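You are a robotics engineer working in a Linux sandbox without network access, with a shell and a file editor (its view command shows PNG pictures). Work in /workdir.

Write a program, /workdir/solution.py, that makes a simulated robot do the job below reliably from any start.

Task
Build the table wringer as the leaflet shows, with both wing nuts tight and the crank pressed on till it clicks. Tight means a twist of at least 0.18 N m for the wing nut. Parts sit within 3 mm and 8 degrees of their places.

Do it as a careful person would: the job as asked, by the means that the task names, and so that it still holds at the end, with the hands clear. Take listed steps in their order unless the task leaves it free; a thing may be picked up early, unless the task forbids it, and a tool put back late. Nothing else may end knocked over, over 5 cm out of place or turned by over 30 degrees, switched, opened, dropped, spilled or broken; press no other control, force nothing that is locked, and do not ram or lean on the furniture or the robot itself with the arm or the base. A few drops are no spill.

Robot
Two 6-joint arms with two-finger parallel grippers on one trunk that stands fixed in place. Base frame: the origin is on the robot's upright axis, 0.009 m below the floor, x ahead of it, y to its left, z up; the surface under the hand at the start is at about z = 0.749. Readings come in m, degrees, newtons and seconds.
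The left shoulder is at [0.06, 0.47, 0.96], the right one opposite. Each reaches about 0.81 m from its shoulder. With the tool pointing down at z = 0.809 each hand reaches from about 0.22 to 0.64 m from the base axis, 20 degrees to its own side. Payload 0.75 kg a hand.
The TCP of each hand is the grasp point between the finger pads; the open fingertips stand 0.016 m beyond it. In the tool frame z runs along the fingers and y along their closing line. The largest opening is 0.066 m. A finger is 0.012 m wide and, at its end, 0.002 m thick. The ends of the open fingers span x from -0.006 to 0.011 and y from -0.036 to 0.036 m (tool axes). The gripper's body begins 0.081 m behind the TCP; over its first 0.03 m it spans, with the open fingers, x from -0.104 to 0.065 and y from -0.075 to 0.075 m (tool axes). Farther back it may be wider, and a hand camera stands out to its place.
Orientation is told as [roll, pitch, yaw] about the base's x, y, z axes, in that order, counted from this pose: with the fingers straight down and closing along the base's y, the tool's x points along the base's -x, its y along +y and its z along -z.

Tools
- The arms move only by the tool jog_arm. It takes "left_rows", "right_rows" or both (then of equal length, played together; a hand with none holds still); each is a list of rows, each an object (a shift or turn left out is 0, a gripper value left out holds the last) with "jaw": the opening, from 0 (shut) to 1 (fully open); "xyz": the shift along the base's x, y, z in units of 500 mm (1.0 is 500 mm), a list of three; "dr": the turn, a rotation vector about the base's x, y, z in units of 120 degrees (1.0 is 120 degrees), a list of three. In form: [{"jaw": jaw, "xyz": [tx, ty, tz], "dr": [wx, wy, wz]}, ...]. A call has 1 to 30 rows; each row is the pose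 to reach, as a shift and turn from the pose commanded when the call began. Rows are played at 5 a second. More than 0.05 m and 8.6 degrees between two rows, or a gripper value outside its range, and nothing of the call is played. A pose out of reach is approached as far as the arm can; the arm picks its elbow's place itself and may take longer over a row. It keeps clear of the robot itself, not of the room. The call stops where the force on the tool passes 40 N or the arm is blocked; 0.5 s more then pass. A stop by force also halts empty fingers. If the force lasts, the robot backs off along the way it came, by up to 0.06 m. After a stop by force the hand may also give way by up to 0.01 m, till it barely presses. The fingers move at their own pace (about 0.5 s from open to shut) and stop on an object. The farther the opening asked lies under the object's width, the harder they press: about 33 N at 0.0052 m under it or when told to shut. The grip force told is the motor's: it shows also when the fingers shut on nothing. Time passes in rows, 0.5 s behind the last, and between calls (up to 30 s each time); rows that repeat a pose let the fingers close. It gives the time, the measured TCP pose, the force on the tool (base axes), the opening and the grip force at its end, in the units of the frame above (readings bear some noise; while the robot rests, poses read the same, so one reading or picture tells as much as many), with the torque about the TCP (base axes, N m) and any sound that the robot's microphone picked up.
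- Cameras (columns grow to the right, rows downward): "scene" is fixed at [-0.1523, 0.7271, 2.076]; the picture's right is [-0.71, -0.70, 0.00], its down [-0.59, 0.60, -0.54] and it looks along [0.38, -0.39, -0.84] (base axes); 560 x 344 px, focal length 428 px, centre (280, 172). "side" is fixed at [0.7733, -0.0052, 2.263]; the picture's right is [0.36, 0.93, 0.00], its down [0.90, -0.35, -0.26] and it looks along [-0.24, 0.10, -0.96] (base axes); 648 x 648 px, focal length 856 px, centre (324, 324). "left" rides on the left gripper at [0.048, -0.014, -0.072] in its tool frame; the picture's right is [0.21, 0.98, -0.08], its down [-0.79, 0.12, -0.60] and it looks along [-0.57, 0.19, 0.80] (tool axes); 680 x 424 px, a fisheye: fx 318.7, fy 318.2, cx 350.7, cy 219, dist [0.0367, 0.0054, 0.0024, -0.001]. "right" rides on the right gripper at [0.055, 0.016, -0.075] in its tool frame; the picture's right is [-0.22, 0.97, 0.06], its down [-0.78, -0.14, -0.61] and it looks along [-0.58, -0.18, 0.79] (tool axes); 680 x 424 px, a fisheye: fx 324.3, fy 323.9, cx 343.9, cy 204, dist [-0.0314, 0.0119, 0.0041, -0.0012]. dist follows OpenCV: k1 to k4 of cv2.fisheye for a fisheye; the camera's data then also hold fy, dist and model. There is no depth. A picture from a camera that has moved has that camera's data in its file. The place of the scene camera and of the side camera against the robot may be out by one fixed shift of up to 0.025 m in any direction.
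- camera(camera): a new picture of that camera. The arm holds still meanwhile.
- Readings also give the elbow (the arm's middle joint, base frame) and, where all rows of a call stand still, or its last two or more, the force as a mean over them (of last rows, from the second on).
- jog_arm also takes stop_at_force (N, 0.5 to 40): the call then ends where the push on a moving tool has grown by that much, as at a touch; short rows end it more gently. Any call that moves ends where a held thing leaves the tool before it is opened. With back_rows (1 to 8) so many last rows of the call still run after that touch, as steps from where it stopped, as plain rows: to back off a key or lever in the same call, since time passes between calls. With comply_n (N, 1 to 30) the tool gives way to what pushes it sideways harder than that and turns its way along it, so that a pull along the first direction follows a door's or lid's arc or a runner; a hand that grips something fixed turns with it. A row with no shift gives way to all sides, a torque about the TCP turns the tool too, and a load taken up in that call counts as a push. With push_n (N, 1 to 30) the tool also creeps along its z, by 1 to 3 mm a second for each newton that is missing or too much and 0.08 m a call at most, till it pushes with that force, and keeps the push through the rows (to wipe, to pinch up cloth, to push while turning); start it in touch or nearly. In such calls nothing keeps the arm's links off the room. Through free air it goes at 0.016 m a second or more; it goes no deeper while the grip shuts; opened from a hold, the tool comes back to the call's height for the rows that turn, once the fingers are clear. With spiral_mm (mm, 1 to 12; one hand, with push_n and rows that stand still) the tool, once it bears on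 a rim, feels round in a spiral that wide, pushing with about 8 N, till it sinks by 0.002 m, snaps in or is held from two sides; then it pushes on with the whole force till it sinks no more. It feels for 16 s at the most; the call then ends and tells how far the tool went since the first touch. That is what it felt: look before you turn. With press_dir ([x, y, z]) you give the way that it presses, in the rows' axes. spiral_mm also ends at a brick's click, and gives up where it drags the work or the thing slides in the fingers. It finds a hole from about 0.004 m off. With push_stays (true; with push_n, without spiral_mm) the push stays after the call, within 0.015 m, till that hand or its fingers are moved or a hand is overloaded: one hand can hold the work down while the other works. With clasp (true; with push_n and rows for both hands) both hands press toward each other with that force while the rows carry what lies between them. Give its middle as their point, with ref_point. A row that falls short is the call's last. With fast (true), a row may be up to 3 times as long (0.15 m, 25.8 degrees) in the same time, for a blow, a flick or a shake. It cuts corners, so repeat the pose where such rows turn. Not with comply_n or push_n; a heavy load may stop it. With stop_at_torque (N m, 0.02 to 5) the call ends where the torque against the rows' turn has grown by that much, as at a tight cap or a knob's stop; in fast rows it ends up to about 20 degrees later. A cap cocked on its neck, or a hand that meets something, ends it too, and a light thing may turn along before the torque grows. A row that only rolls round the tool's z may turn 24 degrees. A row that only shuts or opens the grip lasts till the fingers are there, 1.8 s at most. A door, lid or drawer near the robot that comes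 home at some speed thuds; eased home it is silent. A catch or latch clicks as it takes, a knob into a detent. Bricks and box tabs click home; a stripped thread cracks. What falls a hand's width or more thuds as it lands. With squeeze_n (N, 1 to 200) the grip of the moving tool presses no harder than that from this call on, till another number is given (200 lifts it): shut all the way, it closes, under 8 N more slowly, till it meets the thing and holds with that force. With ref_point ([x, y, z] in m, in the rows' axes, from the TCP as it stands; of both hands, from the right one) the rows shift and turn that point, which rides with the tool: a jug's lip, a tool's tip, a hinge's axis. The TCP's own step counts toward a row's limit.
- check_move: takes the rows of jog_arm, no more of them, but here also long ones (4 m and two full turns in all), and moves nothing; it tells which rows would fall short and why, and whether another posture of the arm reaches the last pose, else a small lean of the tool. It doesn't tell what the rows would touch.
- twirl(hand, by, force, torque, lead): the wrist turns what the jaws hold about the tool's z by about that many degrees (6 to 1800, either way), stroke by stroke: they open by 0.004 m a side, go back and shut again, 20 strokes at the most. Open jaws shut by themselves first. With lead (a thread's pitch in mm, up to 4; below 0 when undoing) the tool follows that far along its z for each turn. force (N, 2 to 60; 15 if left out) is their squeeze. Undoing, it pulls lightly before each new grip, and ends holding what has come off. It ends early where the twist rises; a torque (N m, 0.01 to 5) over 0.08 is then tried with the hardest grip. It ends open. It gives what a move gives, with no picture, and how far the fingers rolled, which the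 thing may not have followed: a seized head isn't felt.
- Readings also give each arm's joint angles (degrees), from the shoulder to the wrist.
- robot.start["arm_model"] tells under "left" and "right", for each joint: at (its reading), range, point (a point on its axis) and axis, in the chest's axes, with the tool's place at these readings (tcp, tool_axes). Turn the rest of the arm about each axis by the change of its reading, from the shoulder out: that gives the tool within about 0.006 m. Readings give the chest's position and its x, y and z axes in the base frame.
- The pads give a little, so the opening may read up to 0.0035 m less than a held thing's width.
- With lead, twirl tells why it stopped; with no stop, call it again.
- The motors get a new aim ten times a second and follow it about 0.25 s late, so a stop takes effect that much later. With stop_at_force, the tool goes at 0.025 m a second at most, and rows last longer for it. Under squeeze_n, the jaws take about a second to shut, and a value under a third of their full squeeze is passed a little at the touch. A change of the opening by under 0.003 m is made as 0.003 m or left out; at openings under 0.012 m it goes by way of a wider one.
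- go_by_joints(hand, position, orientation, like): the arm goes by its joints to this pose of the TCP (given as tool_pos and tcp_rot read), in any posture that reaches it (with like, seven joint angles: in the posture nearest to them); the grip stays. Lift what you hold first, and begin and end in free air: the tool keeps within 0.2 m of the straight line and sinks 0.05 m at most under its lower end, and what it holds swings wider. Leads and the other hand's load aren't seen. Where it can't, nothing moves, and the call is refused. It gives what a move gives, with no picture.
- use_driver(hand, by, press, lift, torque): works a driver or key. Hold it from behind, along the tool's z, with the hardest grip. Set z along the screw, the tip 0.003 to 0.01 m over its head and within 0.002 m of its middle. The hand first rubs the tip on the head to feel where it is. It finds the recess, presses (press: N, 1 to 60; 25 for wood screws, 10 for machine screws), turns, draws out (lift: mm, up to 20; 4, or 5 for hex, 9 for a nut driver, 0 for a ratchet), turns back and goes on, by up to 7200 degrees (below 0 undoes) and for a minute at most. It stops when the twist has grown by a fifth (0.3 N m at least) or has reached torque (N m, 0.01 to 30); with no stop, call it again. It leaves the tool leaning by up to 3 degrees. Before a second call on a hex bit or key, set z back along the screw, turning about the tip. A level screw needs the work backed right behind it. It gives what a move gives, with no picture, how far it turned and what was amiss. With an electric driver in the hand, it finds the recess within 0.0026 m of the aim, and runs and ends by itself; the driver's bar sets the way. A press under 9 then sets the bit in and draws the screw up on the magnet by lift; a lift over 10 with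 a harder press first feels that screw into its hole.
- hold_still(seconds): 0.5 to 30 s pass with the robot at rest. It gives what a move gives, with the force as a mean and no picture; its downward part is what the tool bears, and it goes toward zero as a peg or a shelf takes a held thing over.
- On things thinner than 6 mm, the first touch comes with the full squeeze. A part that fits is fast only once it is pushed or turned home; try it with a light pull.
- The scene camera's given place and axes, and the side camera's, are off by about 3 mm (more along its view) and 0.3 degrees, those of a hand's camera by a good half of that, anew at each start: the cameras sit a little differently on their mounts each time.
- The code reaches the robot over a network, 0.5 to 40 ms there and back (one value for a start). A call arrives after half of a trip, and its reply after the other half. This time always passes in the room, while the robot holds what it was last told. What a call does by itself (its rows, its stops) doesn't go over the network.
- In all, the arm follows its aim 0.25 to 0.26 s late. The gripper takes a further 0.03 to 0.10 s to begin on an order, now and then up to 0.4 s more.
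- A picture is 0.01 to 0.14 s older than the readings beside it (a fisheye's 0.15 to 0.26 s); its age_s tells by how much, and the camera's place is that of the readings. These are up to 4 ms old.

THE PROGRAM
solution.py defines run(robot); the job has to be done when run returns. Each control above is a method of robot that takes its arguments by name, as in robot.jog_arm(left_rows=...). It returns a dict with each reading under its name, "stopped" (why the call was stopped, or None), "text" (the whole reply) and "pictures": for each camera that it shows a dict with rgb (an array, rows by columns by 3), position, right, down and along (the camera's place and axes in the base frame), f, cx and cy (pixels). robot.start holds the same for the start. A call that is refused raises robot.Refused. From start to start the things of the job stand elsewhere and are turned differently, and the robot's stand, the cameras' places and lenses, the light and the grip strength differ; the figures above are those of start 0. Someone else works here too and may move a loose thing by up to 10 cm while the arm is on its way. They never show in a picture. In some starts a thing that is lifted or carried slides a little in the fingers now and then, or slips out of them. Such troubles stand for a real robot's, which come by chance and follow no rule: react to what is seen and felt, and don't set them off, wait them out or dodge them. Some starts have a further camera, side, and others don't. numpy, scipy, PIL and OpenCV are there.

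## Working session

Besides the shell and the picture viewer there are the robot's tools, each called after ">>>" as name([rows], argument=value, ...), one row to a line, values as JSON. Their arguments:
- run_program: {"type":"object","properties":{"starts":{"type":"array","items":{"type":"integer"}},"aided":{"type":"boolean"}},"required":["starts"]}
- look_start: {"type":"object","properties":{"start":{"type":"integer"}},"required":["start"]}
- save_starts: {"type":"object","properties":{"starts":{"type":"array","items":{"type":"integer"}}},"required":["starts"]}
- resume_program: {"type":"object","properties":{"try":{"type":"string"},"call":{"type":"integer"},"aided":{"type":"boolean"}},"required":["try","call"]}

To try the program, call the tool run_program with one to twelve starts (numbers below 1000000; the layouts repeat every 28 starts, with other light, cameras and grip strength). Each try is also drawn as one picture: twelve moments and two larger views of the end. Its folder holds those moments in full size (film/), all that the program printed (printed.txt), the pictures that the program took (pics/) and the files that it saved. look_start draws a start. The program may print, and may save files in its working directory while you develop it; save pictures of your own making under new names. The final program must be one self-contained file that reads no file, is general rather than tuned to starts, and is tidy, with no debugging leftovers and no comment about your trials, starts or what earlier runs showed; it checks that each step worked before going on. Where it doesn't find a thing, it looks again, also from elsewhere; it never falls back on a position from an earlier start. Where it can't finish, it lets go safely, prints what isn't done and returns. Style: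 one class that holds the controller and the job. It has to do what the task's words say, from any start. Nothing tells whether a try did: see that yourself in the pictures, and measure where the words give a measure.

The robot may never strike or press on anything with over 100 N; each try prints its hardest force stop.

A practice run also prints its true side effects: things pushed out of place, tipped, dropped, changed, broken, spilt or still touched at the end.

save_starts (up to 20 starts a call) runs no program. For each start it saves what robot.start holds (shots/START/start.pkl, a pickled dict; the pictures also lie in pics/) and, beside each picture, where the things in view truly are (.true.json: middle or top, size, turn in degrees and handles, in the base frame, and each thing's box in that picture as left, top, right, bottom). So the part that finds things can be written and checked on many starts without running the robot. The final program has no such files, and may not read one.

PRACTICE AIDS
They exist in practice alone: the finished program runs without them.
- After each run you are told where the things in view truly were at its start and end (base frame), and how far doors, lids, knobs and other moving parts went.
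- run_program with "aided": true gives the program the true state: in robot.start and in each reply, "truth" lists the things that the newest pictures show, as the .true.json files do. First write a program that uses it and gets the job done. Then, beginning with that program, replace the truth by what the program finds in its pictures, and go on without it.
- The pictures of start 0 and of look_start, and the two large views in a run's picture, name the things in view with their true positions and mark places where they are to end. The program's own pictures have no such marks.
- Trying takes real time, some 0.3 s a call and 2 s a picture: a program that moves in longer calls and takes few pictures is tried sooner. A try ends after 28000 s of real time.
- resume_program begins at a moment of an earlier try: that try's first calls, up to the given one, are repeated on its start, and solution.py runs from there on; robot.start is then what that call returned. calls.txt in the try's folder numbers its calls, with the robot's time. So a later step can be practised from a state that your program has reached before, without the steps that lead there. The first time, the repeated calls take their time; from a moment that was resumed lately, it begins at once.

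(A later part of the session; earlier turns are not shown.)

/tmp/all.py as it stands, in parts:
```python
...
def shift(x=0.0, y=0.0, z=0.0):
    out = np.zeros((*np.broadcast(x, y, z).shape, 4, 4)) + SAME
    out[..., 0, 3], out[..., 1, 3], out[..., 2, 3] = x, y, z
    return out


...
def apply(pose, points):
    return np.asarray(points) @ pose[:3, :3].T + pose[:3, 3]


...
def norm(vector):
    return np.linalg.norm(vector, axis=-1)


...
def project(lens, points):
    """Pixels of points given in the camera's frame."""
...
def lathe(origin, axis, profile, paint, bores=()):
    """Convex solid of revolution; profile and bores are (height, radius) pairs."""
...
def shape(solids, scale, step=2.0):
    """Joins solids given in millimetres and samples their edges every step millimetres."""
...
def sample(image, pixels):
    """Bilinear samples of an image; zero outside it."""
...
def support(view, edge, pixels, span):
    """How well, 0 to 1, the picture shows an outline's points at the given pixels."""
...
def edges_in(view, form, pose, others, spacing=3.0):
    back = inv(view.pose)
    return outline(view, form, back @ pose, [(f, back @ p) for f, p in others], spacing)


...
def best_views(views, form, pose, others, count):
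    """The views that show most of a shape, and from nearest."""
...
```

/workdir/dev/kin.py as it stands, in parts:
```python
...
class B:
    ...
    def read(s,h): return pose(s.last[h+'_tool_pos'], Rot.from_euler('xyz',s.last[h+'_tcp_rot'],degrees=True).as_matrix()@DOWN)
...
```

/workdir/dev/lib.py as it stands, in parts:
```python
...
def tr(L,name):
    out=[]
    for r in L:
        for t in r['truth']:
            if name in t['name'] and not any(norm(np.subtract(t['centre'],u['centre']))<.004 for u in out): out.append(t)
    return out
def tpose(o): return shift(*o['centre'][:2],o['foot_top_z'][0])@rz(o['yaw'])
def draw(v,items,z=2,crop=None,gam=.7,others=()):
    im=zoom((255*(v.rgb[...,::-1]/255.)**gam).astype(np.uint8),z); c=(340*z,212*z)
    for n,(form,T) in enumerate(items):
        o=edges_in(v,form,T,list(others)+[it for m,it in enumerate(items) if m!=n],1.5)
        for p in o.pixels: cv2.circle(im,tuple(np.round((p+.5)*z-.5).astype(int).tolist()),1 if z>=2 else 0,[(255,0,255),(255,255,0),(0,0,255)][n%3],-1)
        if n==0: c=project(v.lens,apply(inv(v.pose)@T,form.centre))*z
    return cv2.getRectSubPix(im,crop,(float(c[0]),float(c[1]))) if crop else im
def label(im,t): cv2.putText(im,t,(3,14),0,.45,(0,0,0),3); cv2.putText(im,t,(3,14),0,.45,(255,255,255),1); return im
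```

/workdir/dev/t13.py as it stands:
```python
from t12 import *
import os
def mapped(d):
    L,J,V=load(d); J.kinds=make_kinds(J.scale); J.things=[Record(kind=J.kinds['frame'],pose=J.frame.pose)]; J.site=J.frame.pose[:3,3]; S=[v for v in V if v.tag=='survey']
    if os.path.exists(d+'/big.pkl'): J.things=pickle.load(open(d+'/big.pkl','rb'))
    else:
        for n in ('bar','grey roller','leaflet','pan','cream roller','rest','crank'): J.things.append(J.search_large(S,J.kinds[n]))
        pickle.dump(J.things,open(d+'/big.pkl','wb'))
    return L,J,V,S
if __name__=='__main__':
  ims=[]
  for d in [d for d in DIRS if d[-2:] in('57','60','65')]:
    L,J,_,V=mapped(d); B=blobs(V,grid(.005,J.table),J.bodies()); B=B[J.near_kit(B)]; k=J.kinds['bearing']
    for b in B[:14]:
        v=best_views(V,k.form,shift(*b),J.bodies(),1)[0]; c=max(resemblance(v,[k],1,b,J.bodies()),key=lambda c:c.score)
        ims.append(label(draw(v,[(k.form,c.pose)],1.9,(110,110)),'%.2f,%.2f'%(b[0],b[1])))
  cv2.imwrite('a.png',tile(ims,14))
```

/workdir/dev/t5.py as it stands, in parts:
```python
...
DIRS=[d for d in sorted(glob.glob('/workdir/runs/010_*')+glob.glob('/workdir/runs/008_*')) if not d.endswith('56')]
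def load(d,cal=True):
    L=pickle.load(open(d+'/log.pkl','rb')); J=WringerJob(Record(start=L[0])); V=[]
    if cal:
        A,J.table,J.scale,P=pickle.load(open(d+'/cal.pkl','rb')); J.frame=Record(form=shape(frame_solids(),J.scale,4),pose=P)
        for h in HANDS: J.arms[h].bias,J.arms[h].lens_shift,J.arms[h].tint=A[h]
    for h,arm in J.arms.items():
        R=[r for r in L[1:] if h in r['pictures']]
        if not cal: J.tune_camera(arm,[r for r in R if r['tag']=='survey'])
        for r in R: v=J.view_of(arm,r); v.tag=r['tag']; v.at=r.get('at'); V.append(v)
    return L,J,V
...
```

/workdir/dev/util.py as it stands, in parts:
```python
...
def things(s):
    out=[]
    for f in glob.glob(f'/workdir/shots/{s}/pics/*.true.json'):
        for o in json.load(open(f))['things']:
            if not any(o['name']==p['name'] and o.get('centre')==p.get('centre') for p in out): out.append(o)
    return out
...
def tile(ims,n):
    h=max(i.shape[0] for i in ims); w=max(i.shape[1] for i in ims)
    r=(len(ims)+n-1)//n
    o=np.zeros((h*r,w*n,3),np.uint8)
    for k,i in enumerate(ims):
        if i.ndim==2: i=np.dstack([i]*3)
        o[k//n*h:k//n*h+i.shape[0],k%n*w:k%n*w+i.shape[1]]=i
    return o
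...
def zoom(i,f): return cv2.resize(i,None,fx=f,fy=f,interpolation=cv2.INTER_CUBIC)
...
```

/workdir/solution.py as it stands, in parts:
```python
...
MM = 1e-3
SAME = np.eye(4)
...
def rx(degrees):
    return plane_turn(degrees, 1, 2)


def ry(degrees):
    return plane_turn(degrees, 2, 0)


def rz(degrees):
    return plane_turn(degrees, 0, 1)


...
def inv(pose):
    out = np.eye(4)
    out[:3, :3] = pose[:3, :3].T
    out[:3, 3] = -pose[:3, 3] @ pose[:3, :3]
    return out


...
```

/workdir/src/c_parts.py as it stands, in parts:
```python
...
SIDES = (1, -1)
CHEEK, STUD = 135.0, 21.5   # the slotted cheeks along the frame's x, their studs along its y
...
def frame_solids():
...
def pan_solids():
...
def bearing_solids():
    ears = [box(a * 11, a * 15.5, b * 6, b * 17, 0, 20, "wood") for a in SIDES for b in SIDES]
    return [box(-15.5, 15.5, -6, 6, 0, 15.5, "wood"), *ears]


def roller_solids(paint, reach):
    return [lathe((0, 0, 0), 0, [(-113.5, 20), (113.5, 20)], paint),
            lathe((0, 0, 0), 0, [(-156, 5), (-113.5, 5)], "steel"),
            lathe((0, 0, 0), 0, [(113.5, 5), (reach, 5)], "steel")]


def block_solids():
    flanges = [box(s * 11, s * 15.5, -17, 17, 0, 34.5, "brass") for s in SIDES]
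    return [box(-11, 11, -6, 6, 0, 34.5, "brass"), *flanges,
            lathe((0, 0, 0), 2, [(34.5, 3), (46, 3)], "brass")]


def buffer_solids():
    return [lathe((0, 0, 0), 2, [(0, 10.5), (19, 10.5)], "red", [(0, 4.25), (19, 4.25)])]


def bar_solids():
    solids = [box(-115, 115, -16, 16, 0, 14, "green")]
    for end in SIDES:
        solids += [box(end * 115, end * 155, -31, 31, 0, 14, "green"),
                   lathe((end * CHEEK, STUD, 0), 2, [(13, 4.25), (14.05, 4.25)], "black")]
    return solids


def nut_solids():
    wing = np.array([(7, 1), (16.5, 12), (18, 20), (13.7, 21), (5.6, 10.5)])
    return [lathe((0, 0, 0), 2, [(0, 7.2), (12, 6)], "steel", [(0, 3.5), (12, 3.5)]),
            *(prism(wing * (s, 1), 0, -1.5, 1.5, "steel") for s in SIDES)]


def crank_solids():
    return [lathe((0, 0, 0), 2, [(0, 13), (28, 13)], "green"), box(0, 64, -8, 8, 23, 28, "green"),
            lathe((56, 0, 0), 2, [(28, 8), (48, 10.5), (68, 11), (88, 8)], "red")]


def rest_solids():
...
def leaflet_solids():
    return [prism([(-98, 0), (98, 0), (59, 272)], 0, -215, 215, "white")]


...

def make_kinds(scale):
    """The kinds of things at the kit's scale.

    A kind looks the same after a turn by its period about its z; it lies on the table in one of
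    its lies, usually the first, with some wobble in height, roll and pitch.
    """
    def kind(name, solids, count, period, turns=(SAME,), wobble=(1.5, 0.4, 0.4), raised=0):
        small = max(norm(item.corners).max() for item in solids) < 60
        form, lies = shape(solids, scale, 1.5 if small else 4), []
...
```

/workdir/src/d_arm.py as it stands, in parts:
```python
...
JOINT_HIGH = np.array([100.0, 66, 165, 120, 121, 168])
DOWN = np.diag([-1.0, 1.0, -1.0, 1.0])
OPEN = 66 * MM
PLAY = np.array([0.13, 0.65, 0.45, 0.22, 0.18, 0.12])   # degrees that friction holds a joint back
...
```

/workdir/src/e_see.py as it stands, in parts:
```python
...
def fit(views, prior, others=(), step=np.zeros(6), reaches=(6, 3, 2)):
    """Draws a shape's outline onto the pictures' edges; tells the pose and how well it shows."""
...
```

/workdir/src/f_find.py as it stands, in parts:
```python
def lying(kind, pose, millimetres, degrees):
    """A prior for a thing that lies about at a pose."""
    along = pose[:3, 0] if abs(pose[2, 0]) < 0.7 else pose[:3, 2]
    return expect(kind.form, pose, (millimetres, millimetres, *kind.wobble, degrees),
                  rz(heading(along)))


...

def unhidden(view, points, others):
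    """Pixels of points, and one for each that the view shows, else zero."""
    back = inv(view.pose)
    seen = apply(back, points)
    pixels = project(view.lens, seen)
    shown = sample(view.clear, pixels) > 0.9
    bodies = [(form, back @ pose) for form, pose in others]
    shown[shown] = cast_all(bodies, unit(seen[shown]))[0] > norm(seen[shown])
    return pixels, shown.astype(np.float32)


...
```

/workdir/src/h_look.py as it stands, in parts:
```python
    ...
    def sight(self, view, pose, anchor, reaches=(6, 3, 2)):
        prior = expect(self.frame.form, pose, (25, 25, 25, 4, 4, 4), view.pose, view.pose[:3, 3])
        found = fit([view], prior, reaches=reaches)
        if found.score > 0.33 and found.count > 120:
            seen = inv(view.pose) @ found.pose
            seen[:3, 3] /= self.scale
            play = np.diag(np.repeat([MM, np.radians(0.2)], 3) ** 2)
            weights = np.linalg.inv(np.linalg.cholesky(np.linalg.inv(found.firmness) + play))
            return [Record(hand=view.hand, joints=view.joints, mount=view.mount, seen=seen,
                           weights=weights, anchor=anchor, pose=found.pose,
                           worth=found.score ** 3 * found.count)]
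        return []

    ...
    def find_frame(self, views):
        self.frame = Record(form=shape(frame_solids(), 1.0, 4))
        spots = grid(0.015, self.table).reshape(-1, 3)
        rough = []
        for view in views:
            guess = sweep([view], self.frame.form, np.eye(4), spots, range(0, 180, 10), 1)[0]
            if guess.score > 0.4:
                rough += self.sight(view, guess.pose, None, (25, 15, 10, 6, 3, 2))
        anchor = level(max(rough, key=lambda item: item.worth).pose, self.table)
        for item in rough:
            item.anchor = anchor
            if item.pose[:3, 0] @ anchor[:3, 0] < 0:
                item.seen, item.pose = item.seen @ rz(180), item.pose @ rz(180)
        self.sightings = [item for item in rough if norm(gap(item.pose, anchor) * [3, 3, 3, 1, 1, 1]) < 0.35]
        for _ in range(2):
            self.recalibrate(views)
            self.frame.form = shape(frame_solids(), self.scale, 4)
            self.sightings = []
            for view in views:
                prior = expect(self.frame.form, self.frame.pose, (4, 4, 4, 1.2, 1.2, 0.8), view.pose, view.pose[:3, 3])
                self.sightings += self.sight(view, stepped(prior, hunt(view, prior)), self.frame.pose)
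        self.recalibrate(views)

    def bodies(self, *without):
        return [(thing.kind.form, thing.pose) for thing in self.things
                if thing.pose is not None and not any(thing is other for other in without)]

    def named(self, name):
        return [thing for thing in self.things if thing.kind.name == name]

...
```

View /workdir/dev/a.png

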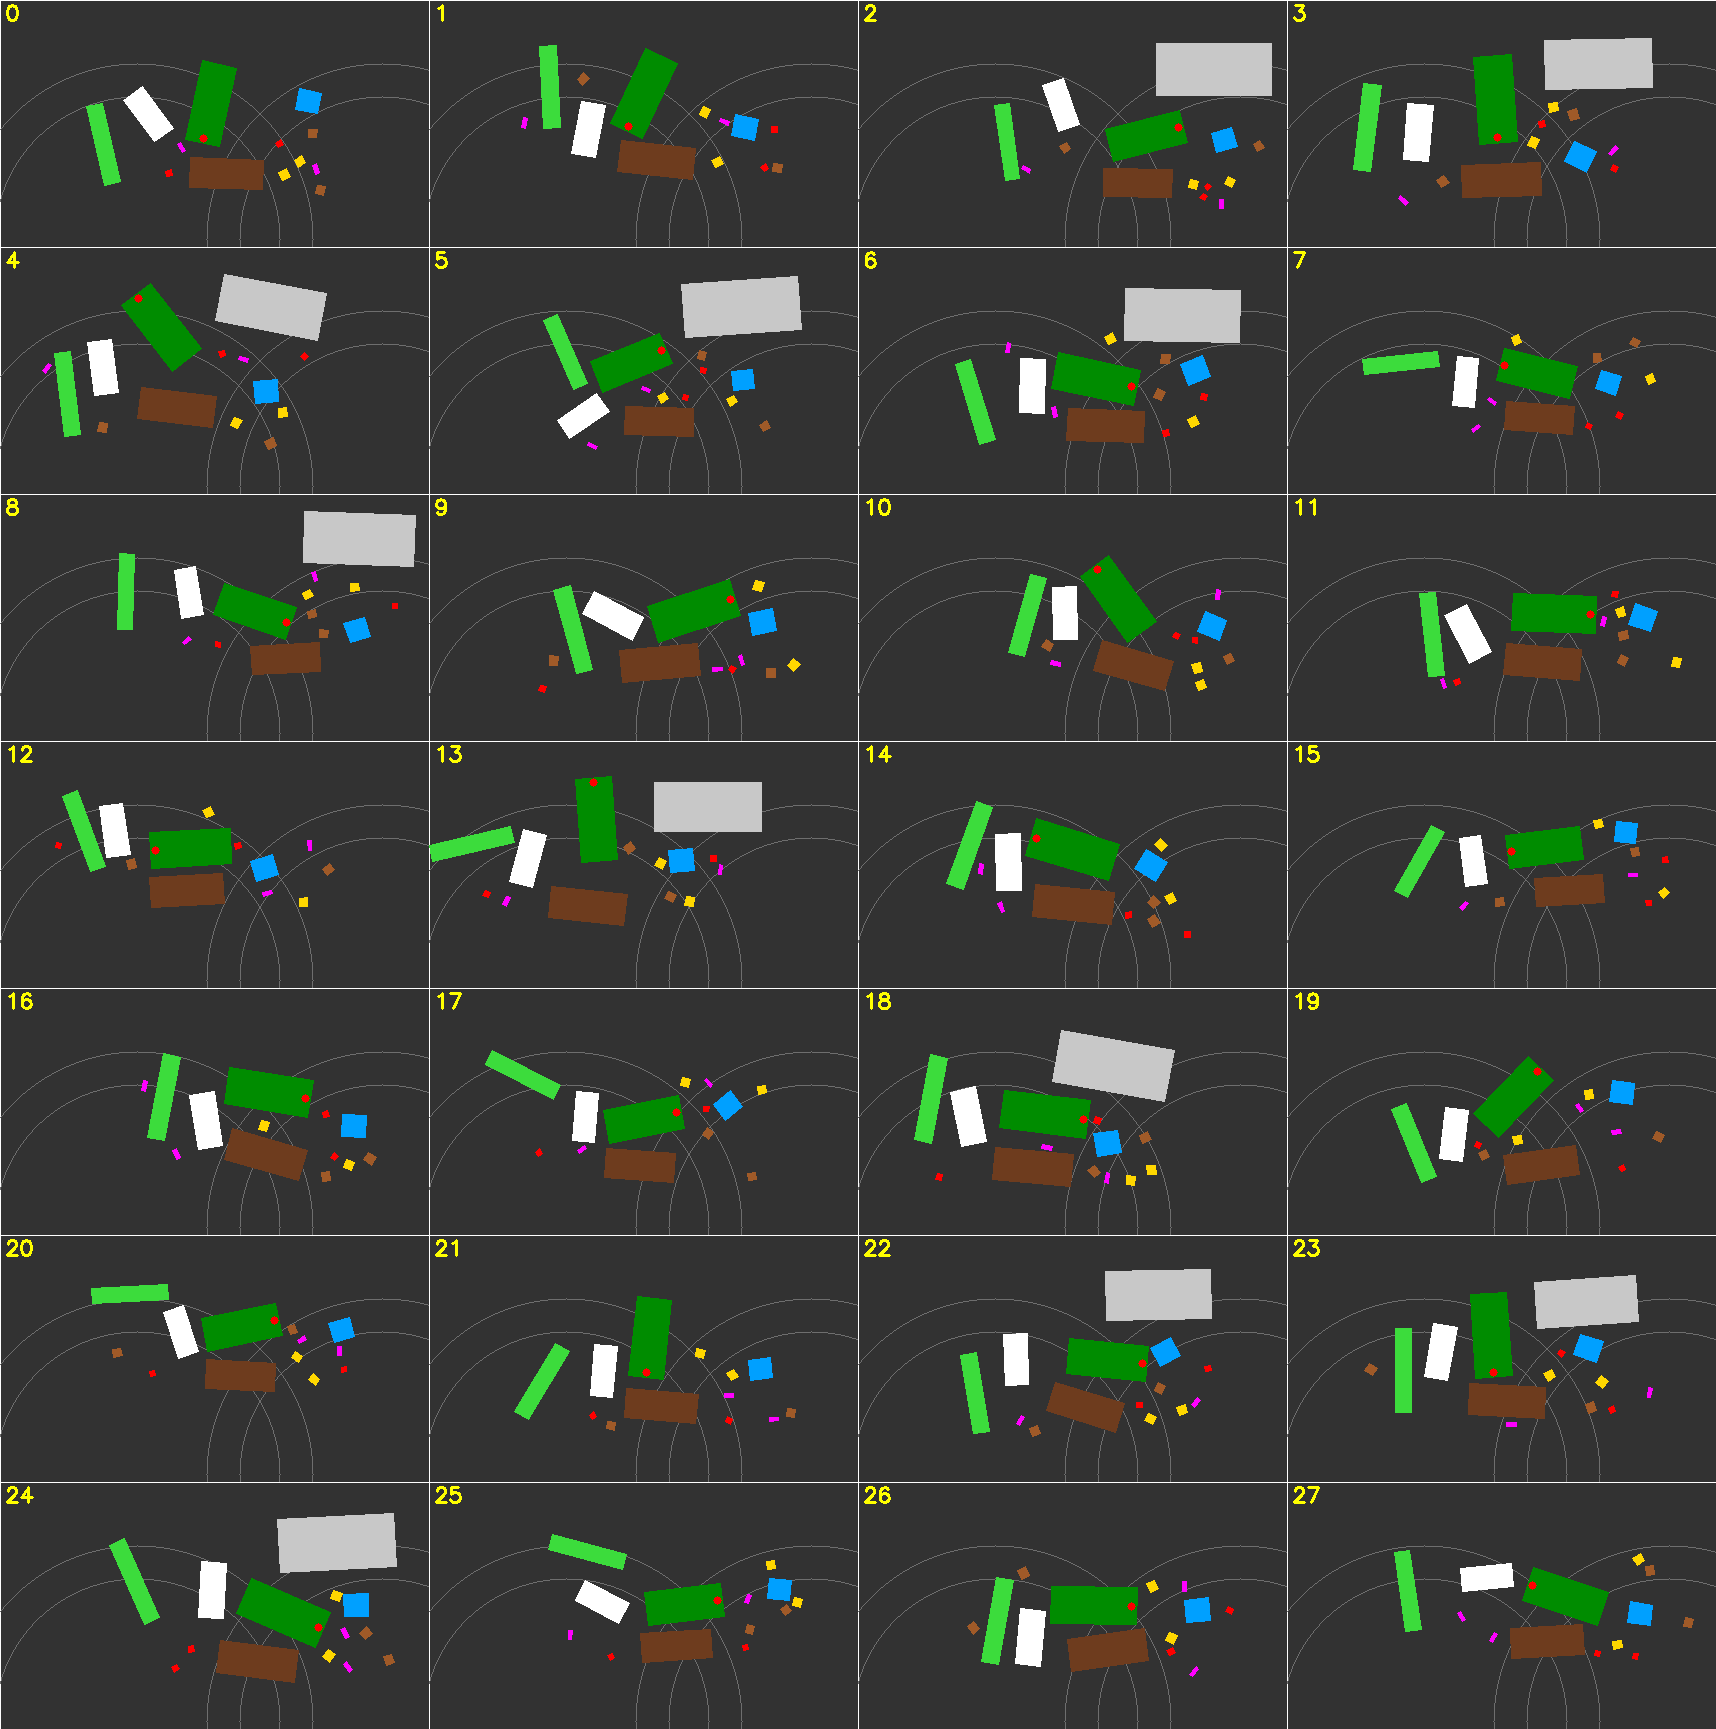

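```bash
cd /workdir && python - <<'E'
import re
p='src/c_parts.py'; s=open(p).read()
i=s.index('def make_kinds')
s=s[:i]+'''TIP = shift(2.5 * MM, 0, 12 * MM)   # where the fingertips hold, in the tool's frame
DOWN = np.diag([-1.0, 1.0, -1.0, 1.0])
LEANS = (0, 15, -15, 30, -30, 42, -42)


def pinches(point, across, width, leans=LEANS, seating=45, cost=0.0, room=7):
    """Grips at a point, closing along the y of across, from either side and at several leans.

    Those that lean by no more than seating also serve to put the part into the wringer.
    """
    return [Record(point=np.array(point, float), width=width, room=room, seats=abs(lean) <= seating,
                   turn=across @ ry(lean) @ rz(side) @ DOWN, cost=cost)
            for lean in leans for side in (0, 180)]


def grips_for(name):
    about = (*LEANS, 52, -52, 90, -90, 132, -132)
    if name == "frame":
        return [grip for s in SIDES for grip in pinches((CHEEK, s * 19, 128), rz(90), 20, room=9)]
    if name == "pan":
        return [*(grip for x in (-16, 0, 16)
                  for grip in pinches((x, 43.8, 12), SAME, 2.5, seating=15, cost=abs(x) / 50)),
                *pinches((98.8, 0, 9), rz(90), 2.5, seating=-1, cost=4)]
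    if "roller" in name:
        return [grip for x in (-9, 0, 9)
                for grip in pinches((x, 0, -6), SAME, 40, LEANS[:5], 15, abs(x) / 20)]
    if name == "bar":
        return [grip for x in (-25, 0, 25)
                for grip in pinches((x, 0, 7.5), SAME, 32, seating=20 - abs(x), cost=abs(x) / 6)]
    if name == "bearing":
        return [*pinches((0, 0, 10), rz(90), 31, about, 15),
                *pinches((13, 0, 10), SAME, 34, about, -1, 1.5)]
    if name == "brass block":
        return [*pinches((0, 0, 22), rz(90), 31, about, 30),
                *pinches((13, 0, 20), SAME, 34, about, -1, 2)]
    if name == "buffer":
        return pinches((0, 0, 10), SAME, 21, about[:11], 15)
    if name == "wing nut":
        return pinches((0, 0, 17), SAME, 36, (*LEANS, 52, -52, 65, -65, 80, -80, 95, -95, 115, -115,
                                              135, -135), 0, room=6)
    if name == "crank":
        return [grip for s in SIDES for grip in
                pinches((0, 0, 8), rx(s * 90) @ rz(s * 90), 26, (0, 12, 24, -15, -30), 24, room=6)]
    return []


def twins_of(name, period, scale):
    """The turns after which a thing looks and works the same."""
    twins = [rz(yaw) for yaw in range(0, 360, period)]
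    if "roller" in name:
        twins = [twin @ rx(roll) for roll in (0, 14, -14, 28, -28) for twin in twins]
    if name == "buffer":
        twins += [shift(z=19 * MM * scale) @ rx(180) @ twin for twin in twins[::6]]
    return np.array(twins)


def make_kinds(scale):
    """The kinds of things at the kit's scale.

    A kind looks the same after a turn by its period about its z; it lies on the table in one of
    its lies, usually the first, with some wobble in height, roll and pitch. Its marks are the
    solids that tell its two ends apart.
    """
    def kind(name, solids, count, period, turns=(SAME,), wobble=(1.5, 0.4, 0.4), raised=0, marks=()):
        small = max(norm(item.corners).max() for item in solids) < 60
        form, lies = shape(solids, scale, 1.5 if small else 4), []
        for turn in turns:
            corners = apply(turn, form.corners)
            middle = (corners.min(0) + corners.max(0)) / 2 * (not raised)
            lies.append(shift(*-middle[:2], raised * scale * MM - corners[:, 2].min()) @ turn)
        grips = grips_for(name)
        for grip in grips:
            grip.pose = shift(*grip.point * scale * MM) @ grip.turn @ inv(TIP)
            grip.width *= scale * MM
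            grip.opening = grip.width + 2 * grip.room * MM
        return name, Record(name=name, form=form, count=count, period=period, lies=lies,
                            wobble=wobble, small=small, grips=grips,
                            twins=twins_of(name, period, scale),
                            marks=shape(marks, scale, 1.5) if marks else None)

    frame, bar = frame_solids(), bar_solids()
    return dict([
        kind("frame", frame, 1, 360, marks=[item for item in frame if item.paint == "steel"]),
        kind("leaflet", leaflet_solids(), 1, 360, wobble=(2, 2, 0.5)),
        kind("bar", bar, 1, 360, marks=[item for item in bar if item.paint == "black"]),
        kind("grey roller", roller_solids("grey", 156), 1, 180, wobble=(3, 0.01, 1), raised=5),
        kind("pan", pan_solids(), 1, 180),
        kind("cream roller", roller_solids("cream", 179), 1, 360, wobble=(3, 0.01, 1), raised=5,
             marks=[lathe((0, 0, 0), 0, [(160, 5), (179, 5)], "steel")]),
        kind("rest", rest_solids(), 1, 180),
        kind("crank", crank_solids(), 1, 360, (rx(92), rx(-92)), (1.5, 2, 2)),
        kind("buffer", buffer_solids(), 2, 30, (SAME, ry(90))),
        kind("brass block", block_solids(), 2, 180, (SAME, rx(90), ry(90))),
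        kind("bearing", bearing_solids(), 2, 180, (SAME, rx(90), ry(90), rx(180))),
        kind("wing nut", nut_solids(), 2, 180, (ry(95), SAME), (1.5, 8, 3)),
    ])

'''
open(p,'w').write(s)
p='src/d_arm.py'; s=open(p).read(); s=s.replace("DOWN = np.diag([-1.0, 1.0, -1.0, 1.0])\n",""); open(p,'w').write(s)
p='src/f_find.py'; s=open(p).read()
s=s.replace('''def unhidden(''','''def mark_evidence(view, kind, pose, others):
    """How much better a view shows a thing's marks at its pose than turned end for end."""
    pose = fit([view], lying(kind, pose, 4, 1), others).pose
    scores, counts = [], []
    for turned in (pose, pose @ rz(180)):
        edge = edges_in(view, kind.marks, turned, [(kind.form, turned), *others], 1.5)
        if len(edge.pixels) < 6:
            return 0.0
        slides = np.mgrid[-2:3, -2:3].reshape(2, -1, 1).transpose(1, 2, 0)
        scores.append(support(view, edge, edge.pixels + slides, 1.2).mean(1).max())
        counts.append(len(edge.pixels))
    return (scores[0] - scores[1]) * np.sqrt(min(counts))


def unhidden(''')
open(p,'w').write(s)
p='src/h_look.py'; s=open(p).read()
s=s.replace("self.frame = Record(form=shape(frame_solids(), 1.0, 4))","self.frame = Record(kind=make_kinds(1.0)[\"frame\"])").replace("            self.frame.form = shape(frame_solids(), self.scale, 4)\n","            self.frame.kind = make_kinds(self.scale)[\"frame\"]\n").replace("self.frame.form","self.frame.kind.form")
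open(p,'w').write(s)
E
sed -i 's/J.frame=Record(form=shape(frame_solids(),J.scale,4),pose=P)/J.frame=Record(kind=make_kinds(J.scale)["frame"],pose=P)/' dev/t5.py
cat > dev/t15.py <<'E'
from t13 import *
for d in [d for d in DIRS if '010' in d][int(sys.argv[1])::2]:
    L,J,V,S=mapped(d); s=d[-2:]; G=J.frame.pose@inv(tpose(tr(L,'frame')[0]))
    for n,tn in (('frame','frame'),('bar','top bar'),('cream roller','cream')):
        t=J.named(n)[0]; k=J.kinds[n]; o=tr(L,tn)[0]; P=t.pose if t.pose[:3,0]@tpose(o)[:3,0]>0 else t.pose@rz(180)
        s+=' | '+n[:3]+' '+' '.join('%.1f'%mark_evidence(v,k,P,J.bodies(t)) for v in best_views(S,k.form,P,J.bodies(t),5))
    print(s,flush=True)
E
dev/par t15.py; python - <<'E'
import sys; sys.path.insert(0,'/workdir/dev')
from util import *
import collections
c=collections.Counter(o['name'] for s in range(40) for o in things(s)); print(c)
E
```

```text
57 | fra 1.4 2.6 3.4 4.1 0.0 | bar 3.8 2.6 2.8 | cre 0.0 0.0 0.0 0.0
62 | fra 4.3 2.5 2.4 3.0 0.0 | bar 3.1 1.3 2.4 2.6 | cre 0.0 0.0 0.0 0.0 0.0
70 | fra 2.6 3.0 2.6 0.6 | bar 3.3 3.1 2.3 | cre 0.0 -1.4 0.0 0.0
74 | fra 1.2 2.7 2.5 1.9 1.9 | bar 3.9 0.0 | cre 1.1 1.6 2.2
78 | fra 3.9 2.2 2.7 1.8 0.0 | bar 3.7 3.9 1.9 2.9 | cre 0.0 0.0 0.0 0.0 0.0
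83 | fra 2.7 2.2 3.0 3.5 3.4 | bar 3.1 1.8 0.6 | cre 1.5 0.0 0.0 0.3
60 | fra 3.4 4.4 1.6 2.0 0.0 | bar 3.1 2.7 0.0 2.2 2.6 | cre 2.2 1.8
65 | fra 3.2 2.5 2.4 3.5 0.2 | bar 3.2 2.0 2.3 2.9 | cre 0.1 0.2
71 | fra 2.7 2.1 1.1 2.6 3.1 | bar 3.5 2.0 1.5 | cre -1.3 -1.7 0.0
75 | fra 1.0 1.8 2.2 1.3 3.5 | bar 3.9 0.0 2.8 | cre -1.7 -1.4 0.0
80 | fra 4.2 2.5 0.0 1.9 | bar 4.2 1.9 2.3 | cre 0.0 0.0 0.0 0.0 0.0
Counter({'wooden bearing block': 80, 'brass pressure block': 80, 'red rubber buffer': 80, 'wing nut': 80, 'green wringer frame': 40, 'white drip pan': 40, 'cream drive roller': 40, 'grey top roller': 40, 'green top bar': 40, 'green wringer crank': 40, 'wooden roller rest': 40, 'wringer leaflet': 14})
```

```bash
cd /workdir/dev && cat > t16.py <<'E'
from t13 import *
ims=[]
for d in [d for d in DIRS if d[-2:] in('57','62','70','71','75','78')]:
    L,J,V,S=mapped(d); t=J.named('cream roller')[0]; k=J.kinds['cream roller']; o=tr(L,'cream')[0]; P=t.pose if t.pose[:3,0]@tpose(o)[:3,0]>0 else t.pose@rz(180)
    for v in best_views(S,k.form,P,J.bodies(t),2):
        print([len(edges_in(v,k.marks,T,[(k.form,T)]+J.bodies(t),1.5).pixels) for T in (P,P@rz(180))],o['yaw'])
        ims.append(label(draw(v,[(k.form,P)],1.2,(480,300)),d[-2:]))
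cv2.imwrite('a.png',tile(ims,3))
E
python t16.py
```

```text
[0, 30] -30.0
[0, 26] -30.0
[0, 0] 178.0
[0, 17] 178.0
[24, 0] 18.0
[15, 29] 18.0
[25, 27] 3.0
[28, 12] 3.0
[19, 25] 8.0
[28, 7] 8.0
[0, 25] -17.0
[23, 0] -17.0
```

View /workdir/dev/a.png

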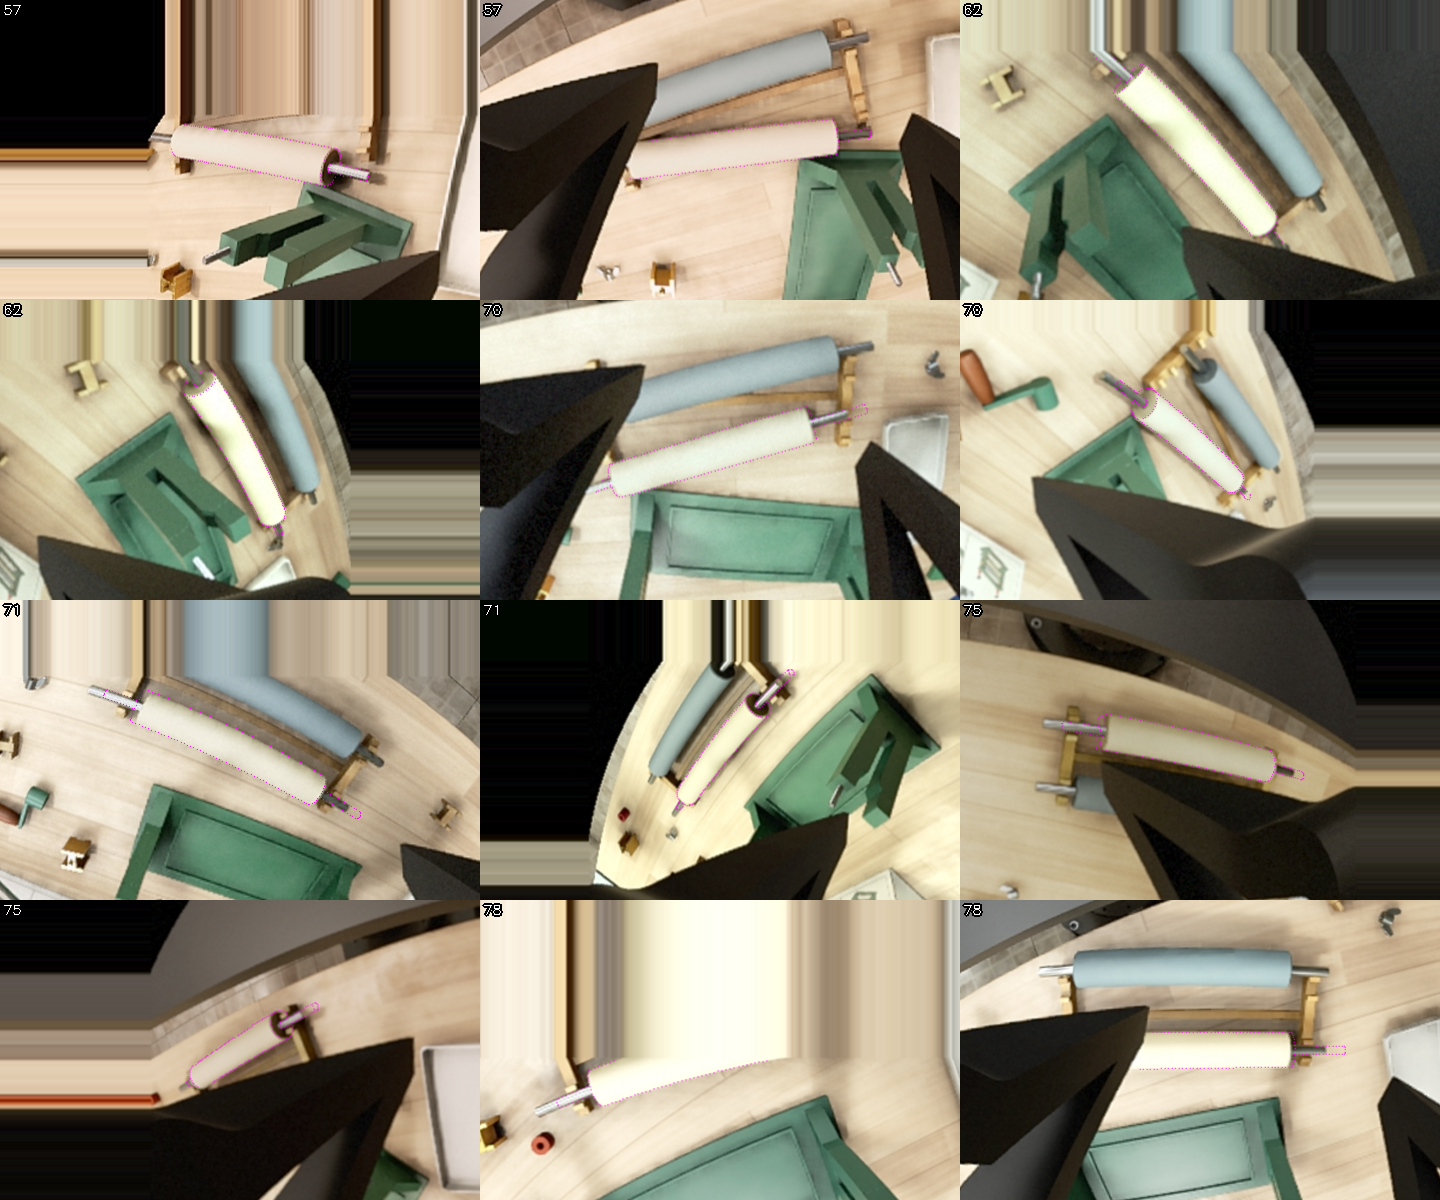

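```bash
cd /workdir/dev && cat > t16.py <<'E'
from t13 import *
ims=[]; best=[]
for d in [d for d in DIRS if '010' in d]:
    L,J,V,S=mapped(d); t=J.named('cream roller')[0]; P=t.pose if t.pose[1,0]<0 else t.pose@rz(180); p=apply(P,[.165*J.scale,0,0])
    for v in V:
        c=apply(inv(v.pose),p); u=project(v.lens,c)
        if sample(v.clear,u[None])[0]>.9 and 25<u[1]<400: ims.append((norm(c),zoom(cv2.getRectSubPix(np.ascontiguousarray(v.rgb[...,::-1]),(70,70),tuple(u.tolist())),3)))
    t=J.named('leaflet')[0]
    for v in V:
        k=t.kind.form.high[0]/.215; a,b=np.meshgrid(np.linspace(-.235,.235,1260),np.linspace(1.08,-.05,900)); pts=np.dstack([a,-.098+.157*b,.272*b])*k
        c=apply(inv(v.pose)@t.pose,pts[::30,::30]); w=sample(v.clear,project(v.lens,c)).mean()**2/norm(c).mean(); best.append((w,v,t.pose,k))
ims.sort(key=lambda a:a[0]); w,v,P,k=max(best,key=lambda a:a[0]); pts=np.dstack([a,-.098+.157*b,.272*b])*k
cv2.imwrite('a.png',np.vstack([tile([i for _,i in ims[:6]],6),sample(v.rgb,project(v.lens,apply(inv(v.pose)@P,pts)))[...,::-1]]))
E
python t16.py
```

```text
(no output)
```

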